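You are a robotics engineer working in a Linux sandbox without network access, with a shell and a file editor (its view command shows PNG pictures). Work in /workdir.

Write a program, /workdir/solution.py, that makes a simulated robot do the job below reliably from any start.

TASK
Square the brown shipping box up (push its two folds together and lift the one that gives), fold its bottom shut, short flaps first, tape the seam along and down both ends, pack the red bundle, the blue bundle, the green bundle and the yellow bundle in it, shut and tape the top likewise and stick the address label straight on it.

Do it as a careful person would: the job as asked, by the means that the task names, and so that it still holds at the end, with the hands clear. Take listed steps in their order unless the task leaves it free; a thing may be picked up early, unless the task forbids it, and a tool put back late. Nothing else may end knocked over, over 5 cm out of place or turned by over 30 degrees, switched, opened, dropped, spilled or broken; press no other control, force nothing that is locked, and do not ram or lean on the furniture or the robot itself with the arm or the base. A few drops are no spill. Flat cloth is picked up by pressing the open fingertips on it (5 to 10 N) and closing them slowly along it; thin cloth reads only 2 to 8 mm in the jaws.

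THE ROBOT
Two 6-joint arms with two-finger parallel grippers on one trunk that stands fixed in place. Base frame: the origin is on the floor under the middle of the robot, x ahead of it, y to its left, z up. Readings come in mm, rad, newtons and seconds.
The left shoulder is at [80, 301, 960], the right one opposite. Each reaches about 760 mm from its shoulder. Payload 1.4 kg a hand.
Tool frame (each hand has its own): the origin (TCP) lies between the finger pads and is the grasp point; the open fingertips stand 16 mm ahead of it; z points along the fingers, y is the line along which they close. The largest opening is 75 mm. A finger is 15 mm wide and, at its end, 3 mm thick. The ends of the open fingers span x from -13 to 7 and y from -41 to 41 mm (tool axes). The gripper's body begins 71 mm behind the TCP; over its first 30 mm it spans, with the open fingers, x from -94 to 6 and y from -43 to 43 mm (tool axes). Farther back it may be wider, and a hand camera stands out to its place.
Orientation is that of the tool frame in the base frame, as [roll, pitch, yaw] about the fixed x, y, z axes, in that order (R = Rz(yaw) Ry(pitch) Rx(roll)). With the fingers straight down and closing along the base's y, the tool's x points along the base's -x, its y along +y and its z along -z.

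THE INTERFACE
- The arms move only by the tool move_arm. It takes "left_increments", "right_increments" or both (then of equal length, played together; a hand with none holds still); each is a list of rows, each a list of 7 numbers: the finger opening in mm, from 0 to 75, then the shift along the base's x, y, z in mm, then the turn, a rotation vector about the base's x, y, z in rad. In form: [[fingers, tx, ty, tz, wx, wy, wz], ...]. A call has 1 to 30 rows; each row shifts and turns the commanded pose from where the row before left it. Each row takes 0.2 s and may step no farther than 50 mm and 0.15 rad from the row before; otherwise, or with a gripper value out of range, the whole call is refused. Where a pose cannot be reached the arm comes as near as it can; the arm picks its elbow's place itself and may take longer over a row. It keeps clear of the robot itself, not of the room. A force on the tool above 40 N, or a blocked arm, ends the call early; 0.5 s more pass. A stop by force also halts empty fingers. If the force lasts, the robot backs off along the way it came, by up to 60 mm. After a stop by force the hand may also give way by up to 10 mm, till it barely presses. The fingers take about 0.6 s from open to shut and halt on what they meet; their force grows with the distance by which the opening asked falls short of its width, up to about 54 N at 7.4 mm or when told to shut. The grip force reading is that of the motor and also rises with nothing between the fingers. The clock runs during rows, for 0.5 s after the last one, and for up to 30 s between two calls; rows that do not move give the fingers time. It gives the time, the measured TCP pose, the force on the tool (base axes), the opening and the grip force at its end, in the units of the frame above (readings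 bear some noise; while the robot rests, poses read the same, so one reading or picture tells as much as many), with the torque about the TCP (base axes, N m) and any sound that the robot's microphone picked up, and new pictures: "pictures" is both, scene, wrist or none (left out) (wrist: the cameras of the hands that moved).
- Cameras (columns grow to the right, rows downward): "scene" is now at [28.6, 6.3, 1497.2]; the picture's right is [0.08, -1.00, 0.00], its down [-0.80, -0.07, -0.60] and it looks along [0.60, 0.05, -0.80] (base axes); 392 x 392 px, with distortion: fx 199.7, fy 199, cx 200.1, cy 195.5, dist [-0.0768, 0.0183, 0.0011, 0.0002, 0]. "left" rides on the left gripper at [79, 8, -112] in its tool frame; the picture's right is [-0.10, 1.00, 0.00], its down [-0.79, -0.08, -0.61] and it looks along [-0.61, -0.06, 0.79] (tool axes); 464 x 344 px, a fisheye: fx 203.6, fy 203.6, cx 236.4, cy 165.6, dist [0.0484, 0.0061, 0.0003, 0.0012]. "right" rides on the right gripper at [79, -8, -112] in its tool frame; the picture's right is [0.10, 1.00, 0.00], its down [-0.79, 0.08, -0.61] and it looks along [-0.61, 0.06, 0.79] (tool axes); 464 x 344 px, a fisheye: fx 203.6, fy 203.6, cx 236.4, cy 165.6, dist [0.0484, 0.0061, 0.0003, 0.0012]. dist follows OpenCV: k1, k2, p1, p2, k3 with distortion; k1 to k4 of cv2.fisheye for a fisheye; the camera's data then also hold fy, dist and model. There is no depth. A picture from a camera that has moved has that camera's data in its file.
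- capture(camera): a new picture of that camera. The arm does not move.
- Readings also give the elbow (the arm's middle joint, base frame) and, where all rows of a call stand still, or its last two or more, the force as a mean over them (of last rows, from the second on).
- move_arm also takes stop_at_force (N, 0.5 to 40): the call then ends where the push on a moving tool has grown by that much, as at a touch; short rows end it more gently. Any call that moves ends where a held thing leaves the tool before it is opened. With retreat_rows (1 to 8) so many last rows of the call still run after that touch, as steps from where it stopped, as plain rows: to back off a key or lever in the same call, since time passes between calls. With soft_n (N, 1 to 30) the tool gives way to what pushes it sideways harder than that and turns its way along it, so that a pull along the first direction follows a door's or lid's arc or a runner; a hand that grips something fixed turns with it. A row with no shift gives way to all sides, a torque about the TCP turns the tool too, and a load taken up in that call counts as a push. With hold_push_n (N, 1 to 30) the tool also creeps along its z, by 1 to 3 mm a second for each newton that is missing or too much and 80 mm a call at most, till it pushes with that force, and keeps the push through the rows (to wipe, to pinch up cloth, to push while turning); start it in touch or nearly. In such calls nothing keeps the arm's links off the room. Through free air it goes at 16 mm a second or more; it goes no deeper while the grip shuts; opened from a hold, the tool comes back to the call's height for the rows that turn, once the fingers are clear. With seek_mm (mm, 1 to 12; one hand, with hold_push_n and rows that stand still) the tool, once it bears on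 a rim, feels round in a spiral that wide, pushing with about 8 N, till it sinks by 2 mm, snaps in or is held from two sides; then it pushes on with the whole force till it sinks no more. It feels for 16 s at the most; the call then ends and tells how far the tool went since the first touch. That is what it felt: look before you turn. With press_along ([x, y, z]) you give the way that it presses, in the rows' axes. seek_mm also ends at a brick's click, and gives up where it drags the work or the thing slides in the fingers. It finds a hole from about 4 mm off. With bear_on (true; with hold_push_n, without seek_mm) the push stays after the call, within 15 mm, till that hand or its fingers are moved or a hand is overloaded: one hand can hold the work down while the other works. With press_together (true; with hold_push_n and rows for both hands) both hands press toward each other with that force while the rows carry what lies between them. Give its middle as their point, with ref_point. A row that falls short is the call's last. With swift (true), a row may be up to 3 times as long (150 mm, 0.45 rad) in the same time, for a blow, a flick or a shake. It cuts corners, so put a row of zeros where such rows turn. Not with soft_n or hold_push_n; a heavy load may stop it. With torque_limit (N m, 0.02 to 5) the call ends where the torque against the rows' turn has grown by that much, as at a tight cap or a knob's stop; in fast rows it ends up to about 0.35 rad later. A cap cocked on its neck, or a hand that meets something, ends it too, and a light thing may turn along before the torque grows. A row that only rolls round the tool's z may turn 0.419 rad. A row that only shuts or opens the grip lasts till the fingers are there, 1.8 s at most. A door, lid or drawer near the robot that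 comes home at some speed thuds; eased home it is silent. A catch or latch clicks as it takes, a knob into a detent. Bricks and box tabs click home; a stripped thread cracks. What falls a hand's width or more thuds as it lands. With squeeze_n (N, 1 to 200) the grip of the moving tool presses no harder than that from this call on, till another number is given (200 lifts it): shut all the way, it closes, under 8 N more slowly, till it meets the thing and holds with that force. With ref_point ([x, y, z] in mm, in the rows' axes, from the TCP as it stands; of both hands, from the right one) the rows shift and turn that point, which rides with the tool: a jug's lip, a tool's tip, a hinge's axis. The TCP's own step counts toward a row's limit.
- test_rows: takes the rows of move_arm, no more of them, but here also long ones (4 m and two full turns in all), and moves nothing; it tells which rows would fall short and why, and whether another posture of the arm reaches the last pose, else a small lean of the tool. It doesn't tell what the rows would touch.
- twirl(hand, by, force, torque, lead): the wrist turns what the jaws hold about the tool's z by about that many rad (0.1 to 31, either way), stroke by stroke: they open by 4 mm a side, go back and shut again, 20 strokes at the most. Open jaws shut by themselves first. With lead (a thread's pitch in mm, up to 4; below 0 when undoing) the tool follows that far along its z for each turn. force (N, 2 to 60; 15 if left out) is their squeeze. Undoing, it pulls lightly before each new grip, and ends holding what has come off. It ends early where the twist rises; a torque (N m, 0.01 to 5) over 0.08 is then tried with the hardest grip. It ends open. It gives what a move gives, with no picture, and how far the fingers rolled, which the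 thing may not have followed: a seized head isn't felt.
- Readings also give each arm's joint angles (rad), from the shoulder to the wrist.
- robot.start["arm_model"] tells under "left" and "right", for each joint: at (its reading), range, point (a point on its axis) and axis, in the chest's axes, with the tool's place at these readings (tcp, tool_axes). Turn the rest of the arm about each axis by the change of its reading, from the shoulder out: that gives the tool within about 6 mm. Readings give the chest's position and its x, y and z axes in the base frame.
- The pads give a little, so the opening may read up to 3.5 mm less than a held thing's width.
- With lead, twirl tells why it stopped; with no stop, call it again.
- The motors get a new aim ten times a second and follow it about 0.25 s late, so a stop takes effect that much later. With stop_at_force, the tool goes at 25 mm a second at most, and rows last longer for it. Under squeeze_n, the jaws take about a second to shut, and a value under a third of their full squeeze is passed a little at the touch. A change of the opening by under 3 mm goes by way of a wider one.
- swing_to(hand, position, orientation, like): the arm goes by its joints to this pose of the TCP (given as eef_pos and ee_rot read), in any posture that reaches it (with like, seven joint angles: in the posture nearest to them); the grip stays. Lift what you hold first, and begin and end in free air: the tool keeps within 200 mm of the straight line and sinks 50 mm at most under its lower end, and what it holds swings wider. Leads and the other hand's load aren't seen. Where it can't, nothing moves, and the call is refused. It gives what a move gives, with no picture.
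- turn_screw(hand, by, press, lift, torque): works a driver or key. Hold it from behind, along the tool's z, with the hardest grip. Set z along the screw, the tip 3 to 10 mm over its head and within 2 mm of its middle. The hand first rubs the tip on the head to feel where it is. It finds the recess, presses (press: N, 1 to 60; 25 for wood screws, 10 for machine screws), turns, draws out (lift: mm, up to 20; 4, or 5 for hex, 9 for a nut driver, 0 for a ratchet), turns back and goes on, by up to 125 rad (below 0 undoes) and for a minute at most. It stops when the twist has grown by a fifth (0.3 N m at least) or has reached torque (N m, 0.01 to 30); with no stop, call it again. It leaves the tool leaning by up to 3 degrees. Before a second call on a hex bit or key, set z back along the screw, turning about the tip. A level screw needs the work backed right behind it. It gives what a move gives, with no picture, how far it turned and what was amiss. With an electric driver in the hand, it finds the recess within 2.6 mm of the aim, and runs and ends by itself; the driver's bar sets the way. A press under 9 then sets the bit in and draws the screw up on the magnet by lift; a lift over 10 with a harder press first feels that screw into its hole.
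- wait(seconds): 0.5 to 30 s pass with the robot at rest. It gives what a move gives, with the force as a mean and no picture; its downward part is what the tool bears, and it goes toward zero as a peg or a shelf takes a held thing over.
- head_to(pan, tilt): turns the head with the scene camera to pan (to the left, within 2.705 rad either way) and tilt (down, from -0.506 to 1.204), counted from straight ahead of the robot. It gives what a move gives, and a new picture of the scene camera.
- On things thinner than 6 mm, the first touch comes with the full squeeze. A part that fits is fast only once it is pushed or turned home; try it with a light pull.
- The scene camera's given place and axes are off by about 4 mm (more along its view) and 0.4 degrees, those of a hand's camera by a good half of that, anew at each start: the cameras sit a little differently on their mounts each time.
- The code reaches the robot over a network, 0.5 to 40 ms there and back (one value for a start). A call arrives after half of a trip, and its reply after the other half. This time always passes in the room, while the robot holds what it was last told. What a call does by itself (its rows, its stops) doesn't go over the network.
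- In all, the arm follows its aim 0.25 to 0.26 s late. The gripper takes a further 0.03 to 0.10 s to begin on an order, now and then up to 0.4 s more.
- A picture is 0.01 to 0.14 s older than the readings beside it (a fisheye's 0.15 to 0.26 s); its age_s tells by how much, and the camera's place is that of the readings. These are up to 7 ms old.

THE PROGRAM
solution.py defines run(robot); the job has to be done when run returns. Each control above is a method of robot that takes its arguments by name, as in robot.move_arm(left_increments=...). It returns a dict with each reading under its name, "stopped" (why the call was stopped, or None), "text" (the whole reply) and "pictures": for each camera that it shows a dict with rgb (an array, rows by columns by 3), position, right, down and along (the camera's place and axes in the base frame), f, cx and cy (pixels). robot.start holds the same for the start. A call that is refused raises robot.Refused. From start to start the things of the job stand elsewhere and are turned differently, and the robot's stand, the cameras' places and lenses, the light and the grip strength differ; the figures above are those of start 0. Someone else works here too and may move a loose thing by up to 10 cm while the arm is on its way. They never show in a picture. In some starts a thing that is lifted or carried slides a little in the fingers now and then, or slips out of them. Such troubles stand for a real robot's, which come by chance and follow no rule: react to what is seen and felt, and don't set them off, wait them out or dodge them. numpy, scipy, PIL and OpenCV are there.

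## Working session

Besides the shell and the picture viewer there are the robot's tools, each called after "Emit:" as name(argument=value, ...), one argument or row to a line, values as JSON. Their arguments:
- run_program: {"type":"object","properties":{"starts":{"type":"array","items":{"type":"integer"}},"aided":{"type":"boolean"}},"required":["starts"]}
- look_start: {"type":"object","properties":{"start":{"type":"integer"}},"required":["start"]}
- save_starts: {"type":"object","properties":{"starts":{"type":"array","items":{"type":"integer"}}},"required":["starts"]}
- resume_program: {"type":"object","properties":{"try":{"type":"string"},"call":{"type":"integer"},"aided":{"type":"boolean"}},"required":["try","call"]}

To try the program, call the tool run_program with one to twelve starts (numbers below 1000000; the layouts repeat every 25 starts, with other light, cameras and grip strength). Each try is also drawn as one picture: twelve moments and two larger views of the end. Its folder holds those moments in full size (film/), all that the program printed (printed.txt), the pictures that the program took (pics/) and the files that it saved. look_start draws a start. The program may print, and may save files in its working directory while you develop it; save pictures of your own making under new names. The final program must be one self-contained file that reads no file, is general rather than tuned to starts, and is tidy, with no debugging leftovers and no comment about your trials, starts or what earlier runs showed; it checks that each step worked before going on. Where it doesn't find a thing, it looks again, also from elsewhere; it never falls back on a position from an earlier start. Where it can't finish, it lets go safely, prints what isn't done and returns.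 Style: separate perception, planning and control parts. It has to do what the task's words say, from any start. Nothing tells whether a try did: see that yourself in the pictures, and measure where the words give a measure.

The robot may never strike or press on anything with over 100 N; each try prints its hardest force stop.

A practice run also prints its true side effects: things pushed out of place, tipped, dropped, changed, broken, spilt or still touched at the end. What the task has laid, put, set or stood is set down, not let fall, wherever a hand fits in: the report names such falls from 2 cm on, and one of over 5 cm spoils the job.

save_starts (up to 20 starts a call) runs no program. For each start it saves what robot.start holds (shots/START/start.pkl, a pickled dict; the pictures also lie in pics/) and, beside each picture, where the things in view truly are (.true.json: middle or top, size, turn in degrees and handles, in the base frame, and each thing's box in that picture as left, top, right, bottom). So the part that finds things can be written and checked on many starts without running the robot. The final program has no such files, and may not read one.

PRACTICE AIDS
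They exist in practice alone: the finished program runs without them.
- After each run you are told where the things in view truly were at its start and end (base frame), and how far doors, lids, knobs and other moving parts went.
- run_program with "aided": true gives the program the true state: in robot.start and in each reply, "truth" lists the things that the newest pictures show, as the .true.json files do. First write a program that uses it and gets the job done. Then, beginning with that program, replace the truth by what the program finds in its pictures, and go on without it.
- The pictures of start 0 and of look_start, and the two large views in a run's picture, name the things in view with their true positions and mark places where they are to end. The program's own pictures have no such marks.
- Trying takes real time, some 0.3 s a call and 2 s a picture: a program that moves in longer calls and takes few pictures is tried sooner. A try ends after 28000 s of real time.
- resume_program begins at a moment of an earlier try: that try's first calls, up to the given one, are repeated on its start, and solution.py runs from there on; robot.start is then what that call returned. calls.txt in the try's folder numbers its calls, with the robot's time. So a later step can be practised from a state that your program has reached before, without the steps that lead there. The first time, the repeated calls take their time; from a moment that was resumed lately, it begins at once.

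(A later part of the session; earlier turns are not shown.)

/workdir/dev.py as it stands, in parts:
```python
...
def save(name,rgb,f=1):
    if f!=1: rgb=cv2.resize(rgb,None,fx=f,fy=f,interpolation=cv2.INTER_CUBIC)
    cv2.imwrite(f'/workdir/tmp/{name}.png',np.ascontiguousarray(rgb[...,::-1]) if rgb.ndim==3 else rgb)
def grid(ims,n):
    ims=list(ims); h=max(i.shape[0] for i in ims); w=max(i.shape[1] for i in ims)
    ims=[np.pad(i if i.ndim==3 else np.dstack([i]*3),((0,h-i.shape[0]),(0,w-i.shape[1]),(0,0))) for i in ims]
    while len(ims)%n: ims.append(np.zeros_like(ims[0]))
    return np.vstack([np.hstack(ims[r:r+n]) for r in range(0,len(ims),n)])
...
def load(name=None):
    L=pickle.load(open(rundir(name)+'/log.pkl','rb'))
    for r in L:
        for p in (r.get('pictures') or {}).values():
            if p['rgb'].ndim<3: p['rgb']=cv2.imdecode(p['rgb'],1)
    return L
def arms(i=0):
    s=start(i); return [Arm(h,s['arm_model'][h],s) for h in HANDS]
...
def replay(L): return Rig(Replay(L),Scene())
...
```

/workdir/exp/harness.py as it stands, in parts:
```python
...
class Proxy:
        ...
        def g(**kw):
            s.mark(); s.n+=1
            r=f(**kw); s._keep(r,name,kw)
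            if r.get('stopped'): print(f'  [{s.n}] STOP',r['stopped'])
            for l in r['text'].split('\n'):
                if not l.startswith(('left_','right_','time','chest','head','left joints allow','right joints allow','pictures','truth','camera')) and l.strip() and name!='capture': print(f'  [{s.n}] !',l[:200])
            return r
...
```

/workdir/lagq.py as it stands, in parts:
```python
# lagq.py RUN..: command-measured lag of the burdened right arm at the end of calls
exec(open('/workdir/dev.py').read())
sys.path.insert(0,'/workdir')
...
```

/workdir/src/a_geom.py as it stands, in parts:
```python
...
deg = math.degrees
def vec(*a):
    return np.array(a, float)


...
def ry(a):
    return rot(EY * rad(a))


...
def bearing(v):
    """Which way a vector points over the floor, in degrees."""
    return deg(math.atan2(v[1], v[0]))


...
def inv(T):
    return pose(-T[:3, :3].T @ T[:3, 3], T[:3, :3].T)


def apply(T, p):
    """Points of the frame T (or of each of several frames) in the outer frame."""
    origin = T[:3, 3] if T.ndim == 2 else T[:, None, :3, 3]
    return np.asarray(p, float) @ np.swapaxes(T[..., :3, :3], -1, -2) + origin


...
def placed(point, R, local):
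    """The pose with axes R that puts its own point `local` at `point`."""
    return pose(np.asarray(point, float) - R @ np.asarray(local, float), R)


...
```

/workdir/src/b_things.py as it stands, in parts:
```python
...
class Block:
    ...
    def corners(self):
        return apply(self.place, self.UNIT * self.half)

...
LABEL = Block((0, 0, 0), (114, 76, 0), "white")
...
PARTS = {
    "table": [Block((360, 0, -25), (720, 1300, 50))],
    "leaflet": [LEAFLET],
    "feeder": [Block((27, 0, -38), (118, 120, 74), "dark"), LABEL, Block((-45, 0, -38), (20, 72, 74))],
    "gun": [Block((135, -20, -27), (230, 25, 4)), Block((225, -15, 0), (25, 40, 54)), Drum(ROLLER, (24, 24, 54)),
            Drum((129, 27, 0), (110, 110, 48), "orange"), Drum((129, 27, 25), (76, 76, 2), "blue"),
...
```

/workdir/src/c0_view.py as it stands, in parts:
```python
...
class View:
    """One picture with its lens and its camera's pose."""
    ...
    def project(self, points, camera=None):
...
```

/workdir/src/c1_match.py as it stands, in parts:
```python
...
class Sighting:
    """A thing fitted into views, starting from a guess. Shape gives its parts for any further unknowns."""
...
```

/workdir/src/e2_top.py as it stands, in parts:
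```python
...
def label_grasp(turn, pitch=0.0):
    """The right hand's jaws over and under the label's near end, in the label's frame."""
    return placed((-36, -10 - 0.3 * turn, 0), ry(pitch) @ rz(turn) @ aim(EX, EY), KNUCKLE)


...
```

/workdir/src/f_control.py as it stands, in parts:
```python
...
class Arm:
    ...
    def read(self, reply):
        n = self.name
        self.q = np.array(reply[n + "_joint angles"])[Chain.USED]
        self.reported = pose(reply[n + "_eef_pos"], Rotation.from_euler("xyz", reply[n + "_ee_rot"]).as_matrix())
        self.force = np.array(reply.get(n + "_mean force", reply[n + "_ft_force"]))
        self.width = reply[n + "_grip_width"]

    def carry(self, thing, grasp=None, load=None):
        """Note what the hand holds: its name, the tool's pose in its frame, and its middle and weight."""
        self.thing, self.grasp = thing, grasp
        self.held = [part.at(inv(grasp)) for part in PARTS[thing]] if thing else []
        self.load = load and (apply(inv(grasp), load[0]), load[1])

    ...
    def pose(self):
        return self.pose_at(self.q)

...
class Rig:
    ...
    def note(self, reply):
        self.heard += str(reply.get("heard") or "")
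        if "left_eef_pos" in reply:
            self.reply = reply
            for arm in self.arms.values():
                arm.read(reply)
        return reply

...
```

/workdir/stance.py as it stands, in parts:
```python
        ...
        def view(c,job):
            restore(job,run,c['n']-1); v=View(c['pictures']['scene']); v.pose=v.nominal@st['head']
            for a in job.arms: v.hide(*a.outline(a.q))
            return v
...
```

```bash
cd /workdir && cat dev.py | head -60; cat > lab.py <<'E'
# usage: lab.py RUN:CALL[:cam] ... -> tmp/a.png ; crops around the feeder (scene) or full hand pictures
exec(open('/workdir/dev.py').read())
ims=[]
for a in sys.argv[1:]:
    run,call=a.split(':')[:2]; L=load(run)
    for r in L:
        if r['n']==int(call):
            for c,p in r.get('pictures',{}).items():
                if c=='scene':
                    v=View(p); u=v.project(vec(460,-200,850)); k=p['f']*.62
                    im=cv2.warpAffine(p['rgb'],np.float32([[k/232,0,u[0]-k],[0,k/232,u[1]-k*172/232]]),(464,344),flags=cv2.INTER_CUBIC|cv2.WARP_INVERSE_MAP)
                else: im=p['rgb'][::-1,::-1].copy()
                cv2.putText(im,a,(4,14),0,.5,(255,255,0)); ims.append(im)
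save('a',grid(ims,3),1)
E
for s in 1 4 11 12 13; do echo $s $(awk '$1>=560 && $4=="capture"{printf "%s ",$1}' runs/059_start$s/calls.txt); done
```

```text
import sys, pickle, json, glob, os
os.environ['OMP_NUM_THREADS']=os.environ['OPENBLAS_NUM_THREADS']='1'
exec(open('/workdir/src/a_geom.py').read())
np.set_printoptions(precision=2, suppress=True, linewidth=170)
def start(i): return pickle.load(open(f'/workdir/shots/{i}/start.pkl','rb'))
def truth0(i):
    T={}
    for c in ['scene','left','right']:
        for t in json.load(open(f'/workdir/shots/{i}/pics/000_{c}.true.json'))['things']: T[t['name']]=t
    return T
def chains(i=0):
    s=start(i); return {h:Chain(s['arm_model'][h],np.array(s['chest position'])) for h in('left','right')}
def save(name,rgb,f=1):
    if f!=1: rgb=cv2.resize(rgb,None,fx=f,fy=f,interpolation=cv2.INTER_CUBIC)
    cv2.imwrite(f'/workdir/tmp/{name}.png',np.ascontiguousarray(rgb[...,::-1]) if rgb.ndim==3 else rgb)
def grid(ims,n):
    ims=list(ims); h=max(i.shape[0] for i in ims); w=max(i.shape[1] for i in ims)
    ims=[np.pad(i if i.ndim==3 else np.dstack([i]*3),((0,h-i.shape[0]),(0,w-i.shape[1]),(0,0))) for i in ims]
    while len(ims)%n: ims.append(np.zeros_like(ims[0]))
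    return np.vstack([np.hstack(ims[r:r+n]) for r in range(0,len(ims),n)])
def ortho(v,x0,x1,y0,y1,z,res=1.0,step=50):
    X,Y=np.meshgrid(np.arange(x1,x0,-res),np.arange(y1,y0,-res),indexing='ij')
    im=v.sample(np.dstack([X,Y,X*0+z])).copy(); o=im.copy()
    for x in range(int(np.ceil(x0/step))*step,int(x1),step):
        r=int((x1-x)/res); cv2.line(o,(0,r),(im.shape[1],r),(0,255,255))
    for y in range(int(np.ceil(y0/step))*step,int(y1),step):
        c=int((y1-y)/res); cv2.line(o,(c,0),(c,im.shape[0]),(0,255,255))
    im=cv2.addWeighted(im,.8,o,.2,0)
    for x in range(int(np.ceil(x0/step))*step,int(x1),step): cv2.putText(im,str(x),(2,int((x1-x)/res)+4),0,.35,(255,255,0))
    for y in range(int(np.ceil(y0/step))*step,int(y1),step): cv2.putText(im,str(y),(int((y1-y)/res)-14,10),0,.35,(255,255,0))
    return im
for _f in sorted(glob.glob('/workdir/src/*.py'))[1:]: exec(compile(open(_f).read(),_f,'exec'))
def rundir(name=None): return sorted(glob.glob(f'/workdir/runs/{name or ""}*'))[-1]
def load(name=None):
    L=pickle.load(open(rundir(name)+'/log.pkl','rb'))
    for r in L:
        for p in (r.get('pictures') or {}).values():
            if p['rgb'].ndim<3: p['rgb']=cv2.imdecode(p['rgb'],1)
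    return L
def arms(i=0):
    s=start(i); return [Arm(h,s['arm_model'][h],s) for h in HANDS]
def truths(L):
    T={}
    for r in L:
        for t in r.get('truth') or []: T[t['name'].replace('brown shipping box','').strip() or 'box']=t
    return T
def true_places(T):
    P={}
    for k,t in T.items():
        if 'bundle' in k: P[k.split()[0]]=pose(t['centre'],rz(t['yaw']))
        if k=='blue tape gun': P['gun']=placed(t['centre'],rz(t['yaw']),(87,19,0))
        if k=='address label': P['feeder']=pose(t['centre'],rz(t['yaw']+90))
    return P
def true_flat(T):
    t=T['back wall']; d=np.subtract(T['left wall']['centre'],t['pivot']); yaw=bearing(d)
    return Carton(pose(vec(*t['pivot'][:2],740)+rz(yaw)@vec(205,0,0),rz(yaw-90)),Carton.LYING,2.)
class Replay:
    def __init__(s,L): s.start=dict(L[0]); s.start.setdefault('arm_model',start(0)['arm_model']); s.r=None
    def capture(s,camera): return s.r
def replay(L): return Rig(Replay(L),Scene())
1 563 565 569 570 572 603 604 605 606 607 609 618 620 622 624 633 637 638 639 641 643 646 648 652 657 665 666 667 669 671 674 676 680 685
4 563 565 570 571 573 604 605 606 607 608 610 612 621 625 626 627 629 631 634 636 640 645 651 652 653 655 657 660 662 666 671
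11 584 585 586 587 588 590 599 601 603 605 615 616 633 634
12 581 582 583 584 585 587 596 598 600 602 612 616 617 619 621 631 635 636 638 640 650
13 564 566 568 570 572 581 582 599 600 601 602 603 604 606 608 619 621 623
```

```bash
cd /workdir && python3 lab.py 059_start4:610 059_start4:612 059_start4:621 059_start1:622 059_start1:624 059_start1:633 059_start12:600 059_start12:602 059_start12:612 059_start11:605 059_start11:615 059_start11:634
```

```text
(no output)
```

View /workdir/tmp/a.png

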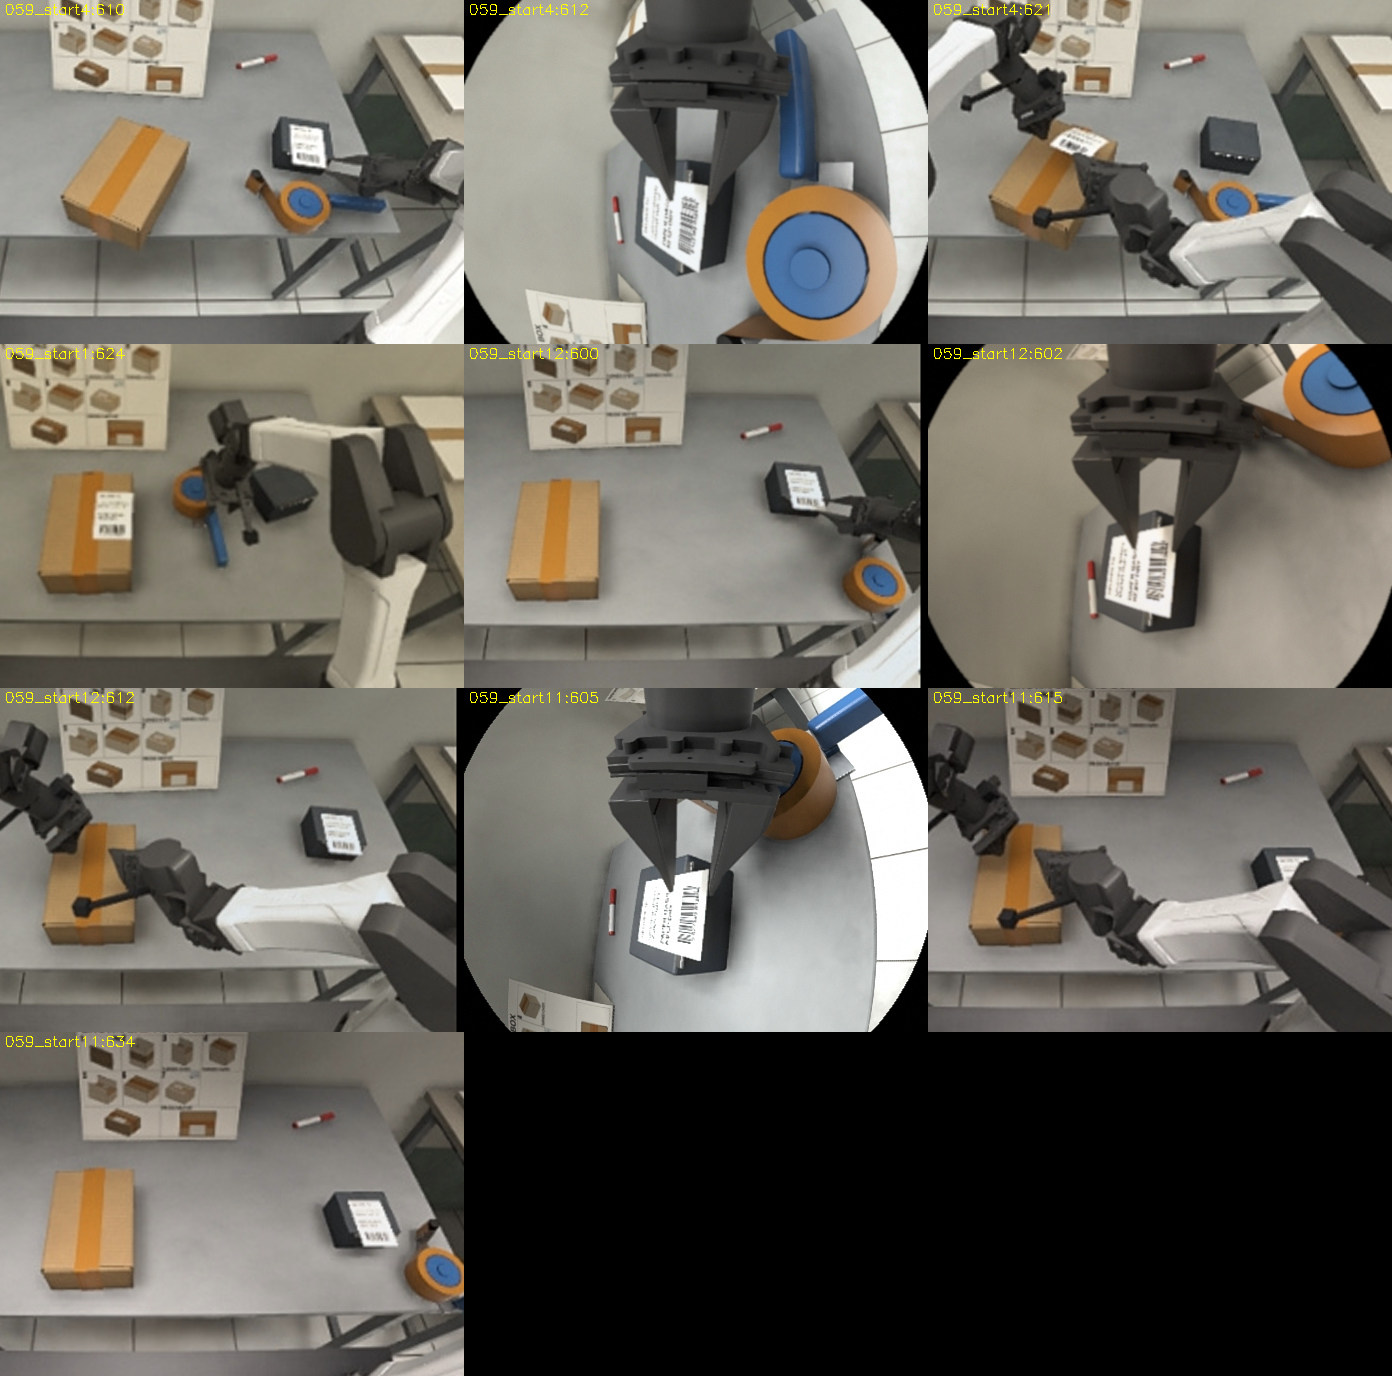

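```bash
cd /workdir && sed -i "s#def rundir(name=None): return sorted(glob.glob(f'/workdir/runs/{name or \"\"}\*'))\[-1\]#def rundir(name=None): return f'/workdir/runs/{name}' if name and os.path.isdir(f'/workdir/runs/{name}') else sorted(glob.glob(f'/workdir/runs/{name or \"\"}*'))[-1]#" dev.py && grep -n "def rundir" dev.py; cat trace.py; python3 trace.py 059_start12 602 612; python3 trace.py 059_start11 605 615;  python3 trace.py 059_start4 612 621; python3 trace.py 059_start14 575 585
```

```text
33:def rundir(name=None): return f'/workdir/runs/{name}' if name and os.path.isdir(f'/workdir/runs/{name}') else sorted(glob.glob(f'/workdir/runs/{name or ""}*'))[-1]
# trace.py RUN A B : hand poses, errors and forces per call
exec(open('/workdir/dev.py').read())
L=pickle.load(open(rundir(sys.argv[1])+'/log.pkl','rb')); A=arms(); I=lambda v:'('+' '.join('%.0f'%x for x in v)+')'
for r in L:
    if int(sys.argv[2])<=r['n']<=int(sys.argv[3]) and r['call'] in('move_arm','wait') and r.get('state'):
        st=pickle.loads(r['state']); o=[]
        for a in A:
            if a.name+'_increments' in r['kw'] or r['call']=='wait' or os.environ.get('BOTH'):
                a.__dict__.update({k:v for k,v in st[a.name].items() if k!='held'}); a.read(r)
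                o.append(f"{a.name[0]}{I(a.pose[:3,3])} e{I((a.pose-a.goal)[:3,3])} r{I(rotvec(a.pose[:3,:3]@a.goal[:3,:3].T)*57.3)} P{I(a.pushing)} F{I(a.force)} w{a.width:.0f}"+(f' q{I(np.degrees(a.q))}' if len(sys.argv)>4 else ''))
        print(r['n'],f"t{r['time']:.0f}",*o,r.get('heard') or '')
603 t1003 r(483 -495 841) e(1 -0 -6) r(1 1 0) P(0 0 0) F(2 -2 -2) w26 
604 t1004 r(484 -495 849) e(1 -0 2) r(0 -0 0) P(0 0 0) F(3 -3 -1) w26 
605 t1004 r(482 -493 847) e(-0 1 -0) r(0 -0 0) P(0 0 0) F(2 -3 -1) w26 
606 t1006 r(507 -491 836) e(3 -4 8) r(-1 -1 -0) P(0 0 0) F(-3 1 3) w26 
607 t1007 r(509 -492 834) e(5 -6 6) r(-1 -2 -0) P(0 0 0) F(-2 2 4) w26 
608 t1008 r(510 -491 835) e(6 -4 7) r(-1 -2 -0) P(0 0 0) F(-2 0 3) w26 
609 t1009 r(507 -489 825) e(3 -3 -3) r(-0 0 -1) P(0 0 0) F(-1 0 2) w0 
610 t1013 r(504 -485 931) e(0 1 -7) r(1 1 -0) P(0 0 0) F(0 -1 -2) w0 
611 t1018 l(461 143 920) e(-2 -2 -3) r(0 0 0) P(0 0 0) F(-1 -0 1) w65 r(397 40 965) e(0 -2 -5) r(0 0 0) P(0 0 0) F(3 3 -0) w0 
606 t988 r(357 -538 845) e(-3 -0 -2) r(1 1 0) P(0 0 0) F(0 -4 -2) w26 
607 t989 r(358 -540 848) e(-1 -2 1) r(-0 0 -0) P(0 0 0) F(0 -3 -2) w26 
608 t990 r(360 -539 849) e(-0 -2 2) r(-0 -0 -0) P(0 0 0) F(-0 -4 -1) w26 
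609 t991 r(382 -528 838) e(2 -1 10) r(0 -1 -0) P(0 0 0) F(0 -0 4) w26 
610 t992 r(383 -528 837) e(3 -1 9) r(0 -2 -0) P(0 0 0) F(-2 -1 5) w26 
611 t993 r(383 -527 837) e(3 0 9) r(1 -2 -0) P(0 0 0) F(-1 -2 8) w25 
612 t994 r(381 -525 827) e(0 2 -1) r(1 -0 -0) P(0 0 0) F(-1 -1 5) w0 
613 t998 r(382 -529 931) e(1 -2 -7) r(-0 1 0) P(0 0 0) F(-0 0 -2) w0 
614 t1002 l(461 141 921) e(-2 -4 -2) r(0 -0 -0) P(0 0 0) F(-0 -1 2) w66 r(392 40 970) e(-4 -1 1) r(-1 0 1) P(0 0 0) F(2 3 -2) w0 
613 t995 r(468 -424 840) e(-1 0 -4) r(1 1 0) P(0 0 0) F(2 -2 -3) w26 
614 t996 r(470 -426 846) e(1 -1 1) r(0 -1 -0) P(0 0 0) F(3 -4 -2) w26 
615 t997 r(468 -425 846) e(-1 -0 2) r(0 -0 -0) P(0 0 0) F(2 -4 -2) w26 
616 t998 r(488 -410 830) e(-2 -1 1) r(0 0 -0) P(0 0 0) F(-4 2 2) w26 
617 t999 r(489 -410 829) e(-1 -1 0) r(0 0 -0) P(0 0 0) F(-4 0 2) w26 
618 t1001 r(492 -411 842) e(2 -1 13) r(1 -3 1) P(0 0 0) F(-6 -0 4) w0 
619 t1005 r(492 -409 940) e(2 0 1) r(-0 -0 -0) P(0 0 0) F(-1 1 -2) w0 
620 t1010 l(511 45 923) e(0 -3 -0) r(0 0 -0) P(0 0 0) F(-7 2 -2) w45 r(398 -25 968) e(-1 -1 -1) r(-0 0 1) P(0 0 0) F(2 1 -2) w0 
576 t950 r(482 -413 846) e(3 1 -0) r(-0 -0 0) P(0 0 0) F(-3 3 2) w26 
577 t951 r(481 -412 847) e(2 1 0) r(-0 -0 1) P(0 0 0) F(-2 3 1) w26 
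578 t952 r(480 -414 846) e(1 -1 0) r(-0 -0 0) P(0 0 0) F(-1 1 0) w26 
579 t953 r(488 -396 831) e(-4 -3 2) r(1 1 -1) P(0 0 0) F(-1 -0 2) w26 
580 t954 r(491 -393 827) e(-1 -0 -2) r(0 0 -0) P(0 0 0) F(-1 -1 1) w26 
581 t955 r(492 -392 826) e(-0 0 -3) r(0 -0 -0) P(0 0 0) F(-3 1 2) w26 
582 t956 r(496 -390 835) e(4 3 6) r(2 -2 0) P(0 0 0) F(-2 0 4) w0 
583 t960 r(496 -389 941) e(4 4 2) r(1 -1 0) P(0 0 0) F(-1 0 -2) w0 
584 t965 l(463 144 925) e(-0 -1 1) r(-0 0 0) P(0 0 0) F(0 1 2) w66 r(396 37 970) e(-1 2 -2) r(-1 0 1) P(0 0 0) F(2 2 -1) w0 
```

```bash
cd /workdir && cat exp/harness.py exp/j.py mk.py
```

```text
# ---- development harness (never part of the final program) ----
import pickle, sys, traceback, base64, time as _time
np.set_printoptions(precision=1, suppress=True, linewidth=170)
class Proxy:
    def __init__(s,robot):
        s._r=robot; s.start=dict(robot.start); s.start.setdefault('arm_model',MODEL); s.Refused=robot.Refused; s.log=[]; s.truth={}; s.n=N0; s.rig=None; s.job=None; s._keep(robot.start,'start',{})
    def _keep(s,r,name,kw):
        s.seen={}
        for t in r.get('truth',[]) or []: s.seen[t['name'].replace('brown shipping box','').strip() or 'box']=t
        s.truth.update(s.seen); s.log.append(dict(r,call=name,kw=kw,n=s.n,real=_time.time()))
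    def state(s):
        if s.rig is None: return None
        st={h:{k:v for k,v in a.__dict__.items() if k!='chain'} for h,a in s.rig.arms.items()}; st['head']=s.rig.head_mount; st['scene']=s.rig.scene.__dict__
        if s.job is not None: st['eyes']={k:v for k,v in s.job.eyes.__dict__.items() if k not in('rig','scene')}
        st['job']={k:v for k,v in s.job.__dict__.items() if k not in('rig','left','right','robot','scene','eyes','plan','arms')} if s.job is not None else {}
        return pickle.dumps(_plain(st))
    def mark(s):
        if 'state' not in s.log[-1]: s.log[-1]['state']=s.state()
    def __getattr__(s,name):
        f=getattr(s._r,name)
        def g(**kw):
            s.mark(); s.n+=1
            r=f(**kw); s._keep(r,name,kw)
            if r.get('stopped'): print(f'  [{s.n}] STOP',r['stopped'])
            for l in r['text'].split('\n'):
                if not l.startswith(('left_','right_','time','chest','head','left joints allow','right joints allow','pictures','truth','camera')) and l.strip() and name!='capture': print(f'  [{s.n}] !',l[:200])
            return r
        return g
def _plain(x):
    if isinstance(x,dict): return {k:_plain(v) for k,v in x.items()}
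    if isinstance(x,(list,tuple)): return type(x)(_plain(v) for v in x)
    if type(x).__name__ in globals() and hasattr(x,'__dict__'): return {'__class':type(x).__name__,**_plain(x.__dict__)}
    return x
def _rich(x):
    if isinstance(x,dict):
        d={k:_rich(v) for k,v in x.items() if k!='__class'}
        if '__class' not in x: return d
        c=globals()[x['__class']]; o=c.__new__(c); o.__dict__.update(d); return o
    if isinstance(x,(list,tuple)): return type(x)(_rich(v) for v in x)
    return x
CAL={0:dict(left=([-.49,-.55,.11,1.71,-.85,-5.49],[8.5,-3.8,1.5]),right=([.06,-.25,.41,-.21,.59,2.06],[-1,.6,2.5])),
     2:dict(left=([-.47,-.08,-.59,-3.37,-.81,-1.26],[-14.7,0,6.9]),right=([.18,-.34,0,-3.26,1.57,-1.94],[-12.7,3.7,6.2])),
     6:dict(left=([.17,-.42,.82,1.95,.43,-.94],[13.6,.2,3.6]),right=([-.17,-.12,-.74,1.98,-.4,-.58],[7.8,2,2.5]))}
def devrig(P,cal=None,job=None):
    g=job.rig if job else Rig(P,Scene()); P.rig=g; P.job=job
    if cal is not None:
        for h,a in g.arms.items(): a.offsets=np.radians(CAL[cal][h][0]); a.shift=vec(*CAL[cal][h][1])
    if STATE:
        st=_rich(pickle.loads(base64.b64decode(STATE)))
        for h,a in g.arms.items(): a.__dict__.update(st[h])
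        g.head_mount=st['head']; g.scene.__dict__.update(st.get('scene',{}))
        if job: job.__dict__.update(st['job']); job.eyes.__dict__.update(st.get('eyes',{}))
    return g
def snap(tag='',*cams):
    P=PROXY; seen={}
    for c in cams or ('scene',):
        P.capture(camera=c); P.log[-1]['tag']=tag; seen.update(P.seen)
    out=[]
    for k,t in sorted(seen.items()):
        if 'now' in t: out.append(''.join(w[0] for w in k.replace('back','k').split())+'=%.0f'%t['now'])
        elif k=='box': out.append(f"box{t['centre']} yaw{t['yaw']} tilt{t['tilt']}")
    print(f'[{P.n}] t={P.rig.reply["time"]} {tag}:',' '.join(out))
def true_blocks(T=None):
    T=T or PROXY.truth; out={'table':Block(pose((650,0,720)),(900,1500,40))}
    for k,t in T.items():
        if 'bundle' in k or k=='label feeder': out[k]=Block(pose(t['centre'],rz(t['yaw'])),t['size'])
        elif 'flap' in k:
            d=unit(np.subtract(t['centre'],t['pivot'])); out[k]=Block(pose(t['centre'],aim(d,t['axis'])),(164 if k[0] in 'lr' else 234,4,86))
        elif 'wall' in k:
            d=unit(np.subtract(t['centre'],t['pivot'])); out[k]=Block(pose(t['centre'],aim(d,t['axis'])),(101,4,170 if k[0] in 'lr' else 240))
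        elif k=='blue tape gun' and t['centre'][2]<775:
            G=pose(t['handles'][0],rz(t['yaw'])); out['roll']=Block(G@pose((129,27,0)),(100,100,58)); out['handle']=Block(G,(122,22,32))
    return out
def near(limit=6):
    for h,a in PROXY.rig.arms.items():
        loc=hand_outline(round(a.width)); pts=apply(a.pose,loc)
        o=[f'{k}:{d.min():.0f}@{loc[d.argmin()].round()}' for k,b in true_blocks().items() for d in [b.distance(pts)] if d.min()<limit]
        if o: print('   near',h,*o)
def where(tag=''):
    g=PROXY.rig
    print(f'[{PROXY.n}] {tag}',*[f"| {h[0]} {a.pose[:3,3]} e{a.pose[:3,3]-a.goal[:3,3]} r{rotvec(a.pose[:3,:3]@a.goal[:3,:3].T)*57.3} F{a.force} w{a.width}" for h,a in g.arms.items()])
_row=Arm.row
def _marked(a,*q,**k): PROXY.mark(); return _row(a,*q,**k)
Arm.row=_marked
def run(robot):
    global PROXY
    P=PROXY=Proxy(robot); old=sys.stdout; sys.stdout=open('out.txt','w',buffering=1); t0=_time.time()
    try: main(P)
    except BaseException: traceback.print_exc(file=sys.stdout)
    finally:
        P.mark(); print('END call',P.n,'real',round(_time.time()-t0),'cpu',round(_time.process_time()))
        for r in P.log:
            r['pictures']={c:dict(p,rgb=cv2.imencode('.jpg',p['rgb'],[1,96,cv2.IMWRITE_JPEG_SAMPLING_FACTOR,cv2.IMWRITE_JPEG_SAMPLING_FACTOR_444])[1]) for c,p in (r.get('pictures') or {}).items()}
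        pickle.dump(P.log,open('log.pkl','wb')); sys.stdout=old
def boxpose():
    T=PROXY.truth; f=vec(*T['box']['centre']); k=vec(*T['back wall']['centre'])
    return (f+k)/2, wrap(T['box']['yaw'],180)
ROL=vec(235,-30,0)
def gun(c,s,a,h,th):
    u=-s*math.cos(rad(th))-EZ*math.sin(rad(th)); v=-s*math.sin(rad(th))+EZ*math.cos(rad(th))
    return placed(c+s*a+EZ*h,np.column_stack([u,v,np.cross(u,v)]),ROL)
def gunpose(P):
    t=P.truth['blue tape gun']; print('   gun',{k:t[k] for k in('centre','yaw','tilt','handles','foot_top_z')})
def tell(name):
    t=PROXY.seen.get(name) or dict(PROXY.truth[name],stale=1); print('   ',name,*[f'{k}={t[k]}' for k in('centre','size','yaw','tilt','foot_top_z','stale') if k in t])
def true_frame(name):
    T=PROXY.seen
    if name+' bundle' in T: t=T[name+' bundle']; return pose(t['centre'],rz(t['yaw']+180))
    if name=='gun' and 'blue tape gun' in T: t=T['blue tape gun']; return placed(t['centre'],rz(t['yaw']),(87,19,0))
    if name=='feeder' and 'address label' in T: t=T['address label']; return pose(t['centre'],rz(t['yaw']+90))
    if name=='box':
        for a,b in(('box','back wall'),('left wall','right wall')):
            if a in T and b in T: return pose((vec(*T[a]['centre'])+T[b]['centre'])/2,rz(PROXY.truth['box']['yaw']))
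def angles():
    return ' '.join(''.join(w[0] for w in k.replace('back','k').split()[:2])+'%.0f'%t['now'] for k,t in sorted(PROXY.seen.items()) if 'now' in t and abs(t['now'])>2 and k not in('back wall','right wall'))+(' tilt%d'%PROXY.seen['box']['tilt'] if 'box' in PROXY.seen else '')
_find=Eyes.find
def _found(e,name,views,*a,**k):
    b=e.scene.frame(name) if e.scene.knows(name) else None
    ok=_find(e,name,views,*a,**k); T=true_frame(name); s=''
    if ok:
        A=e.scene.frame(name)
        if b is not None and name!='box' and gap(A,b)[0]<3 and len(views)==1: return ok
        s=f'{A[:2,3].round().astype(int)} {bearing(A[:3,0]):.0f}'+('' if b is None else f' moved{gap(A,b)[0]:.0f}')
        if T is not None: s+=f' err{np.r_[(A-T)[:2,3],wrap(bearing(A[:3,0])-bearing(T[:3,0]),90 if name=="box" else 360)].round().astype(int)}'
    if VERBOSE or not ok: print(f'[{PROXY.n}] see{len(views)} {name}',s or 'NOT FOUND',angles() if name=='box' else '')
    return ok
Eyes.find=_found; VERBOSE=False
def jobrun(P,first=0,last=99,after=None):
    global VERBOSE
    job=Job(P); devrig(P,job=job)
    for k,(what,step,*args) in enumerate(job.steps()):
        if first<=k<=last:
            VERBOSE=k>0; print(f'== {k} {what} [{P.n}] t={job.rig.reply["time"]:.0f}'); job.attempt(step,*args,tries=TRIES)
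            if after: after(job,k)
    return job
TRIES=3
_sh=Eyes.shear
def _s(e,*a):
    r=_sh(e,*a); print(f'[{PROXY.n}] shear {r:.0f}',angles()); return r
Eyes.shear=_s
def main(P):
    jobrun(P,FIRST,LAST,after=lambda job,k:k>1 and snap(str(k)))
_tp=Eyes.tape
def _t(e,*a):
    r=_tp(*a); print(f'[{PROXY.n}] tape',''.join('.#'[int(x)] for x in r)); return r
Eyes.tape=_t
# usage: mk.py exp/file.py [try call]   -> builds solution.py (dev build)
import sys,glob,pickle,base64
src=''.join(open(f).read() for f in sorted(glob.glob('/workdir/src/*.py')))
st,n0='',0
if len(sys.argv)>2:
    d=sorted(glob.glob(f'/workdir/runs/{sys.argv[2]}*'))[0]; n0=int(sys.argv[3])
    st=base64.b64encode([r for r in pickle.load(open(d+'/log.pkl','rb')) if r['n']==n0][0]['state']).decode()
s=src+open('/workdir/exp/model.py').read()+f'FIRST={int((sys.argv+[0]*3)[4])}\nLAST={int((sys.argv+[99]*5)[5])}\nN0={n0}\nSTATE={st!r}\n'+open('/workdir/exp/harness.py').read()+open(sys.argv[1]).read()
compile(s,'solution.py','exec'); open('/workdir/solution.py','w').write(s)
```

```bash
cd /workdir && cat src/d_planning.py src/e0_handling.py
```

```text
# ============================================================================
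# Planning: reach, clearance and routes
# ============================================================================
class Trouble(Exception):
    """A step can't be done or didn't work."""


class NoRoom(Trouble):
    """No plan was found; nothing has moved."""


class Spoilt(Trouble):
    """Trying again won't mend it."""


ROOMY = 25.0                        # more clearance than this is of no further use, mm
MM_PER_RAD = 160.0                  # makes a joint's slack comparable to a clearance


def clearance(points, radii, blocks):
    """The least distance between balls (last axis) and blocks."""
    least = np.full(points.shape[:-2], 3 * ROOMY)
    low, high = points.reshape(-1, 3).min(0) - 100, points.reshape(-1, 3).max(0) + 100
    for block in blocks:
        corners = block.corners()
        if (corners.max(0) > low).all() and (corners.min(0) < high).all():
            least = np.minimum(least, (block.distance(points) - radii).min(-1))
    return least


def arm_clearance(arm, track, blocks, width=None, held=None):
    """How far the arm stays from the blocks, the robot's body and itself, at each posture of the track."""
    points, radii = arm.outline(track, width, held)
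    hand = points[:, len(LIMB_RADII):]
    upper_arm = np.array([cdist(h, p[:6]).min() for h, p in zip(hand, points)]) - LIMB_RADII[0]
    return np.minimum(upper_arm, clearance(points[:, 3:], radii[3:], blocks + BODY))


def arms_apart(arm, track, other, other_track):
    (a, ra), (b, rb) = arm.outline(track), other.outline(other_track)
    b = np.broadcast_to(b, (len(a),) + b.shape[1:])
    return np.array([(cdist(p, q) - ra[:, None] - rb).min() for p, q in zip(a, b)]) - 10


class Sweep:
    """Tool poses that an arm has to reach without touching the blocks."""

    def __init__(self, arm, poses, width, blocks=(), held=(), allow=0.0, gain=1.0):
        self.arm, self.width, self.blocks, self.held = arm, width, list(blocks), held
        self.allow, self.gain = allow, gain     # for blocks that have to be approached closely
        self.track = arm.solve(np.array(poses), rough=True)

    def reach(self):
        return MM_PER_RAD * self.arm.chain.slack(self.track).min()

    def room(self):
        track = self.track - self.arm.sag(self.track)
        return self.gain * (self.allow + arm_clearance(self.arm, track, self.blocks, self.width, self.held).min())


def best_few(options, count, least=3.0):
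    """Of options (plan, cost, sweeps), those with the most reach and room to spare for their cost: (merit, plan)."""
    reached = [(min(ROOMY, *(s.reach() for s in sweeps)), cost, plan, sweeps) for plan, cost, sweeps in options]
    best, bar = [], -np.inf
    for spare, cost, plan, sweeps in sorted(reached, key=lambda r: r[1] - r[0]):
        for sweep in sweeps:
            if spare >= least and spare - cost > bar:
                spare = min(spare, sweep.room())
        if spare >= least and spare - cost > bar:
            best = sorted(best + [(spare - cost, plan)], key=lambda b: -b[0])[:count]
            bar = best[-1][0] if len(best) == count else bar
    return best


def choose(options, what):
    for _, plan in best_few(options, 1):
        return plan
    raise NoRoom(f"there is no room or reach to {what}")


def joint_track(arm, postures):
    """Straight through postures in joint space, in steps that fit a row."""
    track = [postures[0]]
    for a, b in zip(postures, postures[1:]):
        way = arm.pose_at(np.linspace(a, b, 9))
        far, turn = 8 * np.max([gap(A, B) for A, B in zip(way, way[1:])], axis=0)
        track += list(np.linspace(a, b, 1 + math.ceil(max(1, far / 44, turn / 0.13, *np.abs(b - a) / 0.16)))[1:])
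    return np.array(track)


def detours(arm, start, end):
    """Lists of via postures, the shortest first."""
    A, B = arm.pose_at(start), arm.pose_at(end)
    yield []
    for back, up in ((40, 0), (0, 50), (50, 50), (90, 20), (30, 110), (80, 130), (30, 200)):
        a, b = (arm.nearest(shifted(T, EZ * up - back * T[:3, 2])) for T in (A, B))
        yield from ([a], [b], [a, b])
    random = np.random.default_rng(0)
    for spread in np.linspace(0.15, 0.9, 250):
        a, b = (arm.nearest(shifted(T, (EZ * random.random() - T[:3, 2] * random.random()) * 90
                                    + random.normal(size=3) * (30, 30, 0))) for T in (A, B))
        s = random.uniform(0.2, 0.8)
        middle = (1 - s) * a + s * b + spread * (random.normal(size=6) * 0.7 + (0, -0.5, -0.2, 0, 0, 0))
        yield [a, np.clip(middle, arm.chain.lo + 0.1, arm.chain.hi - 0.1), b]


def easing(arm, track, room):
    """By how much a track beats the clearance that it should gain on leaving its ends."""
    way = np.r_[0, np.cumsum(np.linalg.norm(np.diff(arm.pose_at(track)[:, :3, 3], axis=0), axis=1))]
    wanted = np.minimum(ROOMY, np.minimum(min(room[0], 15) + 0.12 * way, min(room[-1], 15) + 0.12 * (way[-1] - way)))
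    return (room - wanted).min() + 3


def route(arm, start, end, blocks, other=None, other_posture=None):
    """A joint track that keeps clear of the blocks and the other arm, or None."""
    for vias in detours(arm, start, end):
        track = joint_track(arm, [start, *vias, end])
        for probe in (track, resampled(track, 3 * len(track))):
            if easing(arm, probe, arm_clearance(arm, probe, blocks)) < 0:
                break
        else:
            if other is None or easing(arm, track, arms_apart(arm, track, other, other_posture[None])) >= 0:
                return track
    return None


def resampled(track, count):
    s = np.linspace(0, len(track) - 1, count)
    return np.column_stack([np.interp(s, np.arange(len(track)), joint) for joint in track.T])


def routes(arms, ends, blocks):
    """Stages ({arm: track}) that take the arms to their end postures: together if they can, else in turn."""
    left, right = (ends.get(arm, arm.aimed)[None] for arm in arms)
    if arms_apart(arms[0], left, arms[1], right)[0] < 0:
        raise NoRoom("the arms would meet")
    if len(ends) == 2:
        tracks = {arm: route(arm, arm.aimed, end, blocks) for arm, end in ends.items()}
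        if all(t is not None for t in tracks.values()):
            count = max(len(t) for t in tracks.values())
            (a, ta), (b, tb) = ((arm, resampled(t, count)) for arm, t in tracks.items())
            apart = arms_apart(a, ta, b, tb)
            if apart.min() >= min(ROOMY, apart[0] - 3, apart[-1] - 3):
                return [{a: ta, b: tb}]
    for first, second in (arms, arms[::-1]):
        stages = []
        for arm, other, posture in ((first, second, second.aimed), (second, first, ends.get(first, first.aimed))):
            if arm in ends:
                stages.append({arm: route(arm, arm.aimed, ends[arm], blocks, other, posture)})
                if stages[-1][arm] is None:
                    break
        else:
            return stages
    raise NoRoom("there is no free way for the " + " and the ".join(a.name for a in ends) + " arm")


# ============================================================================
# Planning: moving things about on the table
# ============================================================================
class Touch:
    """A hand on a thing: its pose in the thing's frame, its opening, and its way off in the thing's axes."""

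    def __init__(self, arm, local, width, away=None):
        self.arm, self.local, self.width = arm, local, width
        self.away = 45 * EZ - 30 * local[:3, 2] if away is None else vec(*away)

    def at(self, frame, off=0.0):
        return frame @ shifted(self.local, off * self.away)

    def way_in(self, frame):
        return [self.at(frame, off) for off in (1, 0.6, 0.3, 0)]


class Plan:
    """The hands on a thing, and the frames through which they take it."""

    def __init__(self, touches, way=(), result=None):
        self.touches, self.way, self.result = list(touches), list(way), result
        self.arms = [t.arm for t in self.touches]


def footprint(parts, margin=0.0):
    return np.vstack([type(p)(p.place, 2 * p.half + (0, 2 * margin, 0)).filling(30) for p in parts if p.half[2]])


class TablePlanner:
    """Chooses grasps, and places for the flat box, the bundles and the tape gun."""
    FIXED = ("leaflet", "feeder")
    TAPING_GRASP = pose((40, 0, -6), ry(-10) @ rz(180) @ DOWN)      # the only way round that reaches the box's ends

    def __init__(self, left, right, scene):
        self.left, self.right, self.scene = left, right, scene

    @property
    def station(self):
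        """Where the box is worked on."""
        return vec(np.clip(self.scene.places["table"][0, 3] + 120, 435, 470), 25, TABLE)

    @staticmethod
    def parked(arm):
        """Out of the scene camera's view."""
        return pose((200, 560 * arm.side, 1000), rz(50 * arm.side) @ DOWN)

    def vantage_points(self):
        """Tool poses from which both hand cameras see the flat box and the instruction card, in varied postures."""
        target = self.scene.box.foot[:3, 3] + (90, 0, 20)

        def looking(arm, x, y, z, roll):
            eye = vec(x, y * arm.side, z)
            return placed(eye, aim(target - eye, -EZ) @ rz(roll * arm.side) @ ry(18), (79, 0, -112))

        cameras = [(450, 400, 930, 0), (450, 280, 1000, 45), (250, 250, 1000, 90),
                   (250, 100, 1000, -90), (250, -50, 1000, 0), (250, 250, 1000, -90)]
        return [{self.left: looking(self.left, *cameras[a]), self.right: looking(self.right, *cameras[b])}
                for a, b in ((2, 5), (1, 3), (0, 4), (4, 0), (3, 1), (5, 2))]

    def lookouts(self, name):
        """A hand, and poses from which its camera sees what the box may hide from the head."""
        arm = self.left if name in BUNDLES else self.right
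        return arm, [pose((x, y * arm.side, 960), rz(turn * arm.side) @ ry(-pitch) @ DOWN)
                     for x, y, turn, pitch in ((440, 320, -30, 10), (260, 400, 0, -10))]

    def way_out(self, arm):
        """A short straight way to more room."""
        T, things = arm.goal, self.scene.blocks()
        ways = [60 * unit(up * EZ - back * T[:3, 2] + aside * arm.side * EY)
                for up, back, aside in ((1, 0, 0), (1, 1, 0), (0, 1, 0), (1, 0, 2), (1, 1, 1))]
        options = [(shifted(T, way), 0, [Sweep(arm, [shifted(T, way / 2), shifted(T, way)], arm.grip, things, None)])
                   for way in ways]
        return best_few(options, 1, -np.inf)[0][1]

    def sweeps(self, arm, poses, width, *without, held=()):
        """The poses against the things, and against the table, which the hand may come closer to."""
        return [Sweep(arm, poses, width, self.scene.only("table"), allow=1.0, gain=4.0),
                Sweep(arm, poses, width, self.scene.blocks("table", *without), held)]

    def room_at(self, points, places, blocks):
        """For each place of a thing, how far its points stay from the blocks, and its middle from the table's rim."""
        points = apply(np.array(places), points)
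        top = self.scene.only("table")[0]
        inside = -top.excess(apply(inv(top.place), points.mean(1)))[:, :2].max(1)
        return np.minimum(inside - 48, clearance(points, 0, blocks))

    def in_the_way(self, name, zone):
        return clearance(apply(self.scene.frame(name), footprint(PARTS[name])), 0, zone) < 0

    def grasps(self, name, pitches=(15, 30, 42, 50), offsets=(0, -25, -45), place=None):
        """The best ways to take a bundle or the gun where it lies, or from a given place: (merit, touch)."""
        def option(arm, local, width, cost):
            touch = Touch(arm, local, width)
            return touch, cost, self.sweeps(arm, touch.way_in(self.scene.frame(name) if place is None else place), width, name)

        if name == "gun":
            options = [option(self.right, pose((u, 0, -4), ry(-pitch) @ DOWN), width, 0.05 * (pitch - u - width))
                       for pitch, u, width in product(pitches, (30, 10), (55, 42))]
        else:
            options = [option(self.left, pose(R=rz(turn)) @ placed((u, 0, -8), ry(-pitch) @ DOWN, NAIL), width,
                              -0.1 * u - 0.5 * (width - 72))
                       for turn, pitch, u, width in product((0, 180), pitches, offsets, (72, 60))]
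        return best_few(options, 8 if place is None else 1)

    def taping_grasp(self):
        return Touch(self.right, self.TAPING_GRASP, 55, (-8, 0, 58))

    def take_gun(self):
        touch = self.taping_grasp()
        sweeps = self.sweeps(self.right, touch.way_in(self.scene.frame("gun")), touch.width, "gun")
        return choose([(Plan([touch]), 0, sweeps)], "take the tape gun")

    def free_places(self, name, zone, for_use=False, without=()):
        """Places outside the zone, each with a cost that is low if the thing can be taken there for its use."""
        arm, height = (self.right, 29) if name == "gun" else (self.left, 17)
        radii, turns = ((range(230, 561, 25), (-112, -98, -85, -72, -35, 0, 35, 72, 85, 98, 112)) if name == "gun" else
                        (range(270, 511, 30), (-30, 0, 30, 150, 180, 210)))
        places = np.array([pose((*arm.chain.base[:2], TABLE + height), rz(way)) @ pose(EX * radius, rz(turn))
                           for radius in radii for way in np.arange(-70, 70, 1500 / radius) for turn in turns])
        things, points = self.scene.blocks(name, "table", *without), footprint(PARTS[name])
        places = places[self.room_at(points[::9], places, things + zone) > -20]
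        room = np.minimum(self.room_at(points, places, things) - 8, self.room_at(points, places, zone))
        if name == "gun":
            ways = places[:, None] @ np.array(self.taping_grasp().way_in(pose()))
            spare = MM_PER_RAD * arm.chain.slack(arm.solve(ways, rough=True)).min(1)
            spare = np.minimum(spare, arm_clearance(arm, arm.solve(ways[:, -1]), things, 55, ()))
        else:
            spare = clearance(apply(places, footprint(PARTS[name], 18)), 0, things)
        costs = 12 * ramp(spare, 22, 8) + 20 * (spare < 8) + 6 * ramp(room, 20, 6)
        return [(place, cost) for place, cost, free in zip(places, costs, room > 6) if free and not (for_use and cost > 20)]

    def setting_down(self, name, touch, place):
        return self.sweeps(touch.arm, touch.way_in(place), min(touch.width, 62), name)

    def move(self, name, places, grasps=None):
        """Take a thing to one of the places (with their costs)."""
        now = grasps[0][1].arm.goal if grasps else self.scene.frame(name)
        places = sorted(((place, cost + 0.01 * gap(now, place)[0]) for place, cost in places), key=lambda p: p[1])
        return choose(((Plan([touch], [place]), cost - merit, self.setting_down(name, touch, place))
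                       for merit, touch in grasps or self.grasps(name) for place, cost in places[:250]),
                      f"move the {NAMES[name]}")

    def rake(self, name, zone):
        """Press on a bundle that can't be grasped where it lies, and draw it nearer and into line with the arm."""
        arm, now = self.left, self.scene.frame(name)
        things, out = self.scene.blocks(name, "table"), bearing(now[:3, 3] - arm.chain.base)
        ways, options = [], []
        for heading, far, turn in product(range(-90, 91, 15), (40, 80, 120, 170), (-50, -25, 0, 25, 50)):
            way = between(now, nudged(now, *(rz(out + heading) @ EX * -far)[:2], turn), 5)
            room = self.room_at(footprint(PARTS[name]), way, things)
            if room[1:].min() > min(room[0] - 1, 8):
                reach = way[-1][:3, 3] - arm.chain.base
                askew = abs(wrap(bearing(way[-1][:3, 0]) - bearing(reach), 180))
                beside = self.room_at(footprint(PARTS[name], 18), way[-1:], things + zone)[0]
                ways.append((0.15 * max(0, math.hypot(*reach[:2]) + 2 * askew - 570) + 12 * ramp(beside, 15, -15)
                             + 0.02 * far, way))
        for cost, way in sorted(ways, key=lambda w: w[0])[:50]:
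            merit = max([-10, *(merit for merit, _ in self.grasps(name, (30, 48), (0, -45), way[-1]))])
            for pitch, u in product((30, 38, 45, 50), (-48, -25, 0, 25, 48)):
                touch = Touch(arm, placed((u, 0, 17), now[:3, :3].T @ rz(out) @ ry(-pitch) @ DOWN, NAIL), 24)
                poses = [touch.at(now, 1), *(touch.at(frame) for frame in way)]
                odd = abs(u) / 12 + np.interp(pitch, (GRIPPING, 45, 50), (0, 5, 30))
                options.append((Plan([touch], way[1:]), cost + odd - merit, self.sweeps(arm, poses, touch.width, name)))
        return choose(options, f"draw the {NAMES[name]} nearer")
```

```bash
cd /workdir && cat ed.py | head -40; cat > tmp/li.py <<'E'
exec(open('/workdir/dev.py').read())
PARTS['label']=[LABEL]
def rigat(L,n):
    r=[r for r in L if r['n']==n][0]; g=replay(L); st=pickle.loads(r['state'])
    for h,a in g.arms.items():
        a.__dict__.update({k:v for k,v in st[h].items() if k!='held'}); a.read([x for x in L if x['n']<=n and 'left_eef_pos' in x][-1])
    g.head_mount=st['head']; g.robot.r=r; return g,r
ims=[]
for run,n in (('059_start4',621),('059_start1',633),('059_start13',581),('059_start14',585)):
    L=load(run); g,r=rigat(L,n); a=g.right; v=g.view('scene')
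    t=[t for t in r['truth'] if t['name']=='address label'][0]; print(run,{k:t[k] for k in('centre','yaw','tilt','size','foot_top_z')})
    box=[t for t in r['truth'] if t['name']=='brown shipping box']; 
    best=min((20,30,38,45,52,60),key=lambda k:abs((a.pose@inv(label_grasp(k)))[2,1]))
    a.carry('label',label_grasp(best)); T=a.pose@inv(a.grasp); print('  model',best,T[:3,3],bearing(T[:3,0]),deg(math.asin(-T[2,0])))
    droop=T@placed((-40,0,0),ry(8),(-40,0,0))
    s=Sighting([v],lambda:[LABEL],droop); print('  fit',s.place[:3,3],bearing(s.place[:3,0]),s.worth,s.shown)
    im=cv2.resize(v.rgb,None,fx=4,fy=4,interpolation=cv2.INTER_CUBIC)
    for P,c in((T,(0,255,0)),(s.place,(255,0,0))):
        cv2.polylines(im,[cv2.convexHull((v.project(apply(P,LABEL.corners()))*4+1.5).astype(np.int32))],True,c)
    u=(v.project(T[:3,3])*4).astype(int); ims.append(im[u[1]-150:u[1]+150,u[0]-150:u[0]+150])
save('a',grid(ims,4))
E
python3 tmp/li.py
```

```text
import glob
def path(f): return glob.glob('/workdir/src/'+f+'*')[0] if '/' not in f else '/workdir/'+f
def sub(f,*pairs):
    s=open(path(f)).read()
    for a,b in zip(pairs[::2],pairs[1::2]):
        assert a in s,(f,a); s=s.replace(a,b,1)
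    open(path(f),'w').write(s)
def span(f,a,b,new):
    """replace from a up to (not including) b"""
    s=open(path(f)).read(); i=s.index(a); j=s.index(b,i+1) if b else len(s); open(path(f),'w').write(s[:i]+new+s[j:])
def method(f,name,new):
    """replace a def (any indentation)"""
    import re
    s=open(path(f)).read(); m=re.search(r'^( *)def '+name+r'\(',s,re.M); e=re.compile(r'\n+(?= {0,%d}\S)|\n*\Z'%len(m[1])).search(s,m.end())
    open(path(f),'w').write(s[:m.start()]+new.strip('\n')+s[e.start():])
059_start4 {'centre': [460.0, -33.0, 938.0], 'yaw': -118.0, 'tilt': 31, 'size': [76.0, 114.0, 0.0], 'foot_top_z': [911.0, 966.0]}
  model 38 [455.14 -29.68 949.81] -25.530031577771236 18.95258427374627
  fit [453.97 -29.15 944.21] -35.87489057558882 0.8584779706275033 0.735303776683087
059_start1 {'centre': [465.0, 54.0, 944.0], 'yaw': -112.0, 'tilt': 33, 'size': [76.0, 114.0, 0.0], 'foot_top_z': [916.0, 972.0]}
  model 38 [467.17  54.09 955.65] -19.27303278643738 18.709030682592104
  fit [449.3   58.23 958.58] -22.988026403410302 0.7540675844806007 0.4910769230769231
059_start13 {'centre': [446.0, 48.0, 939.0], 'yaw': -89.0, 'tilt': 38, 'size': [76.0, 114.0, 0.0], 'foot_top_z': [906.0, 971.0]}
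  model 30 [444.71  51.23 948.26] 0.4823737911335821 25.88213239535731
  fit [427.41  50.57 953.18] -0.055043987399874886 0.7244318181818182 0.574468085106383
059_start14 {'centre': [449.0, 45.0, 933.0], 'yaw': -91.0, 'tilt': 37, 'size': [76.0, 114.0, 0.0], 'foot_top_z': [900.0, 966.0]}
  model 30 [445.58  52.85 944.14] 0.26650745919781765 26.314314549112005
  fit [435.35  50.26 944.42] -0.3382356041480958 0.8746130030959752 0.5609969392216878
```

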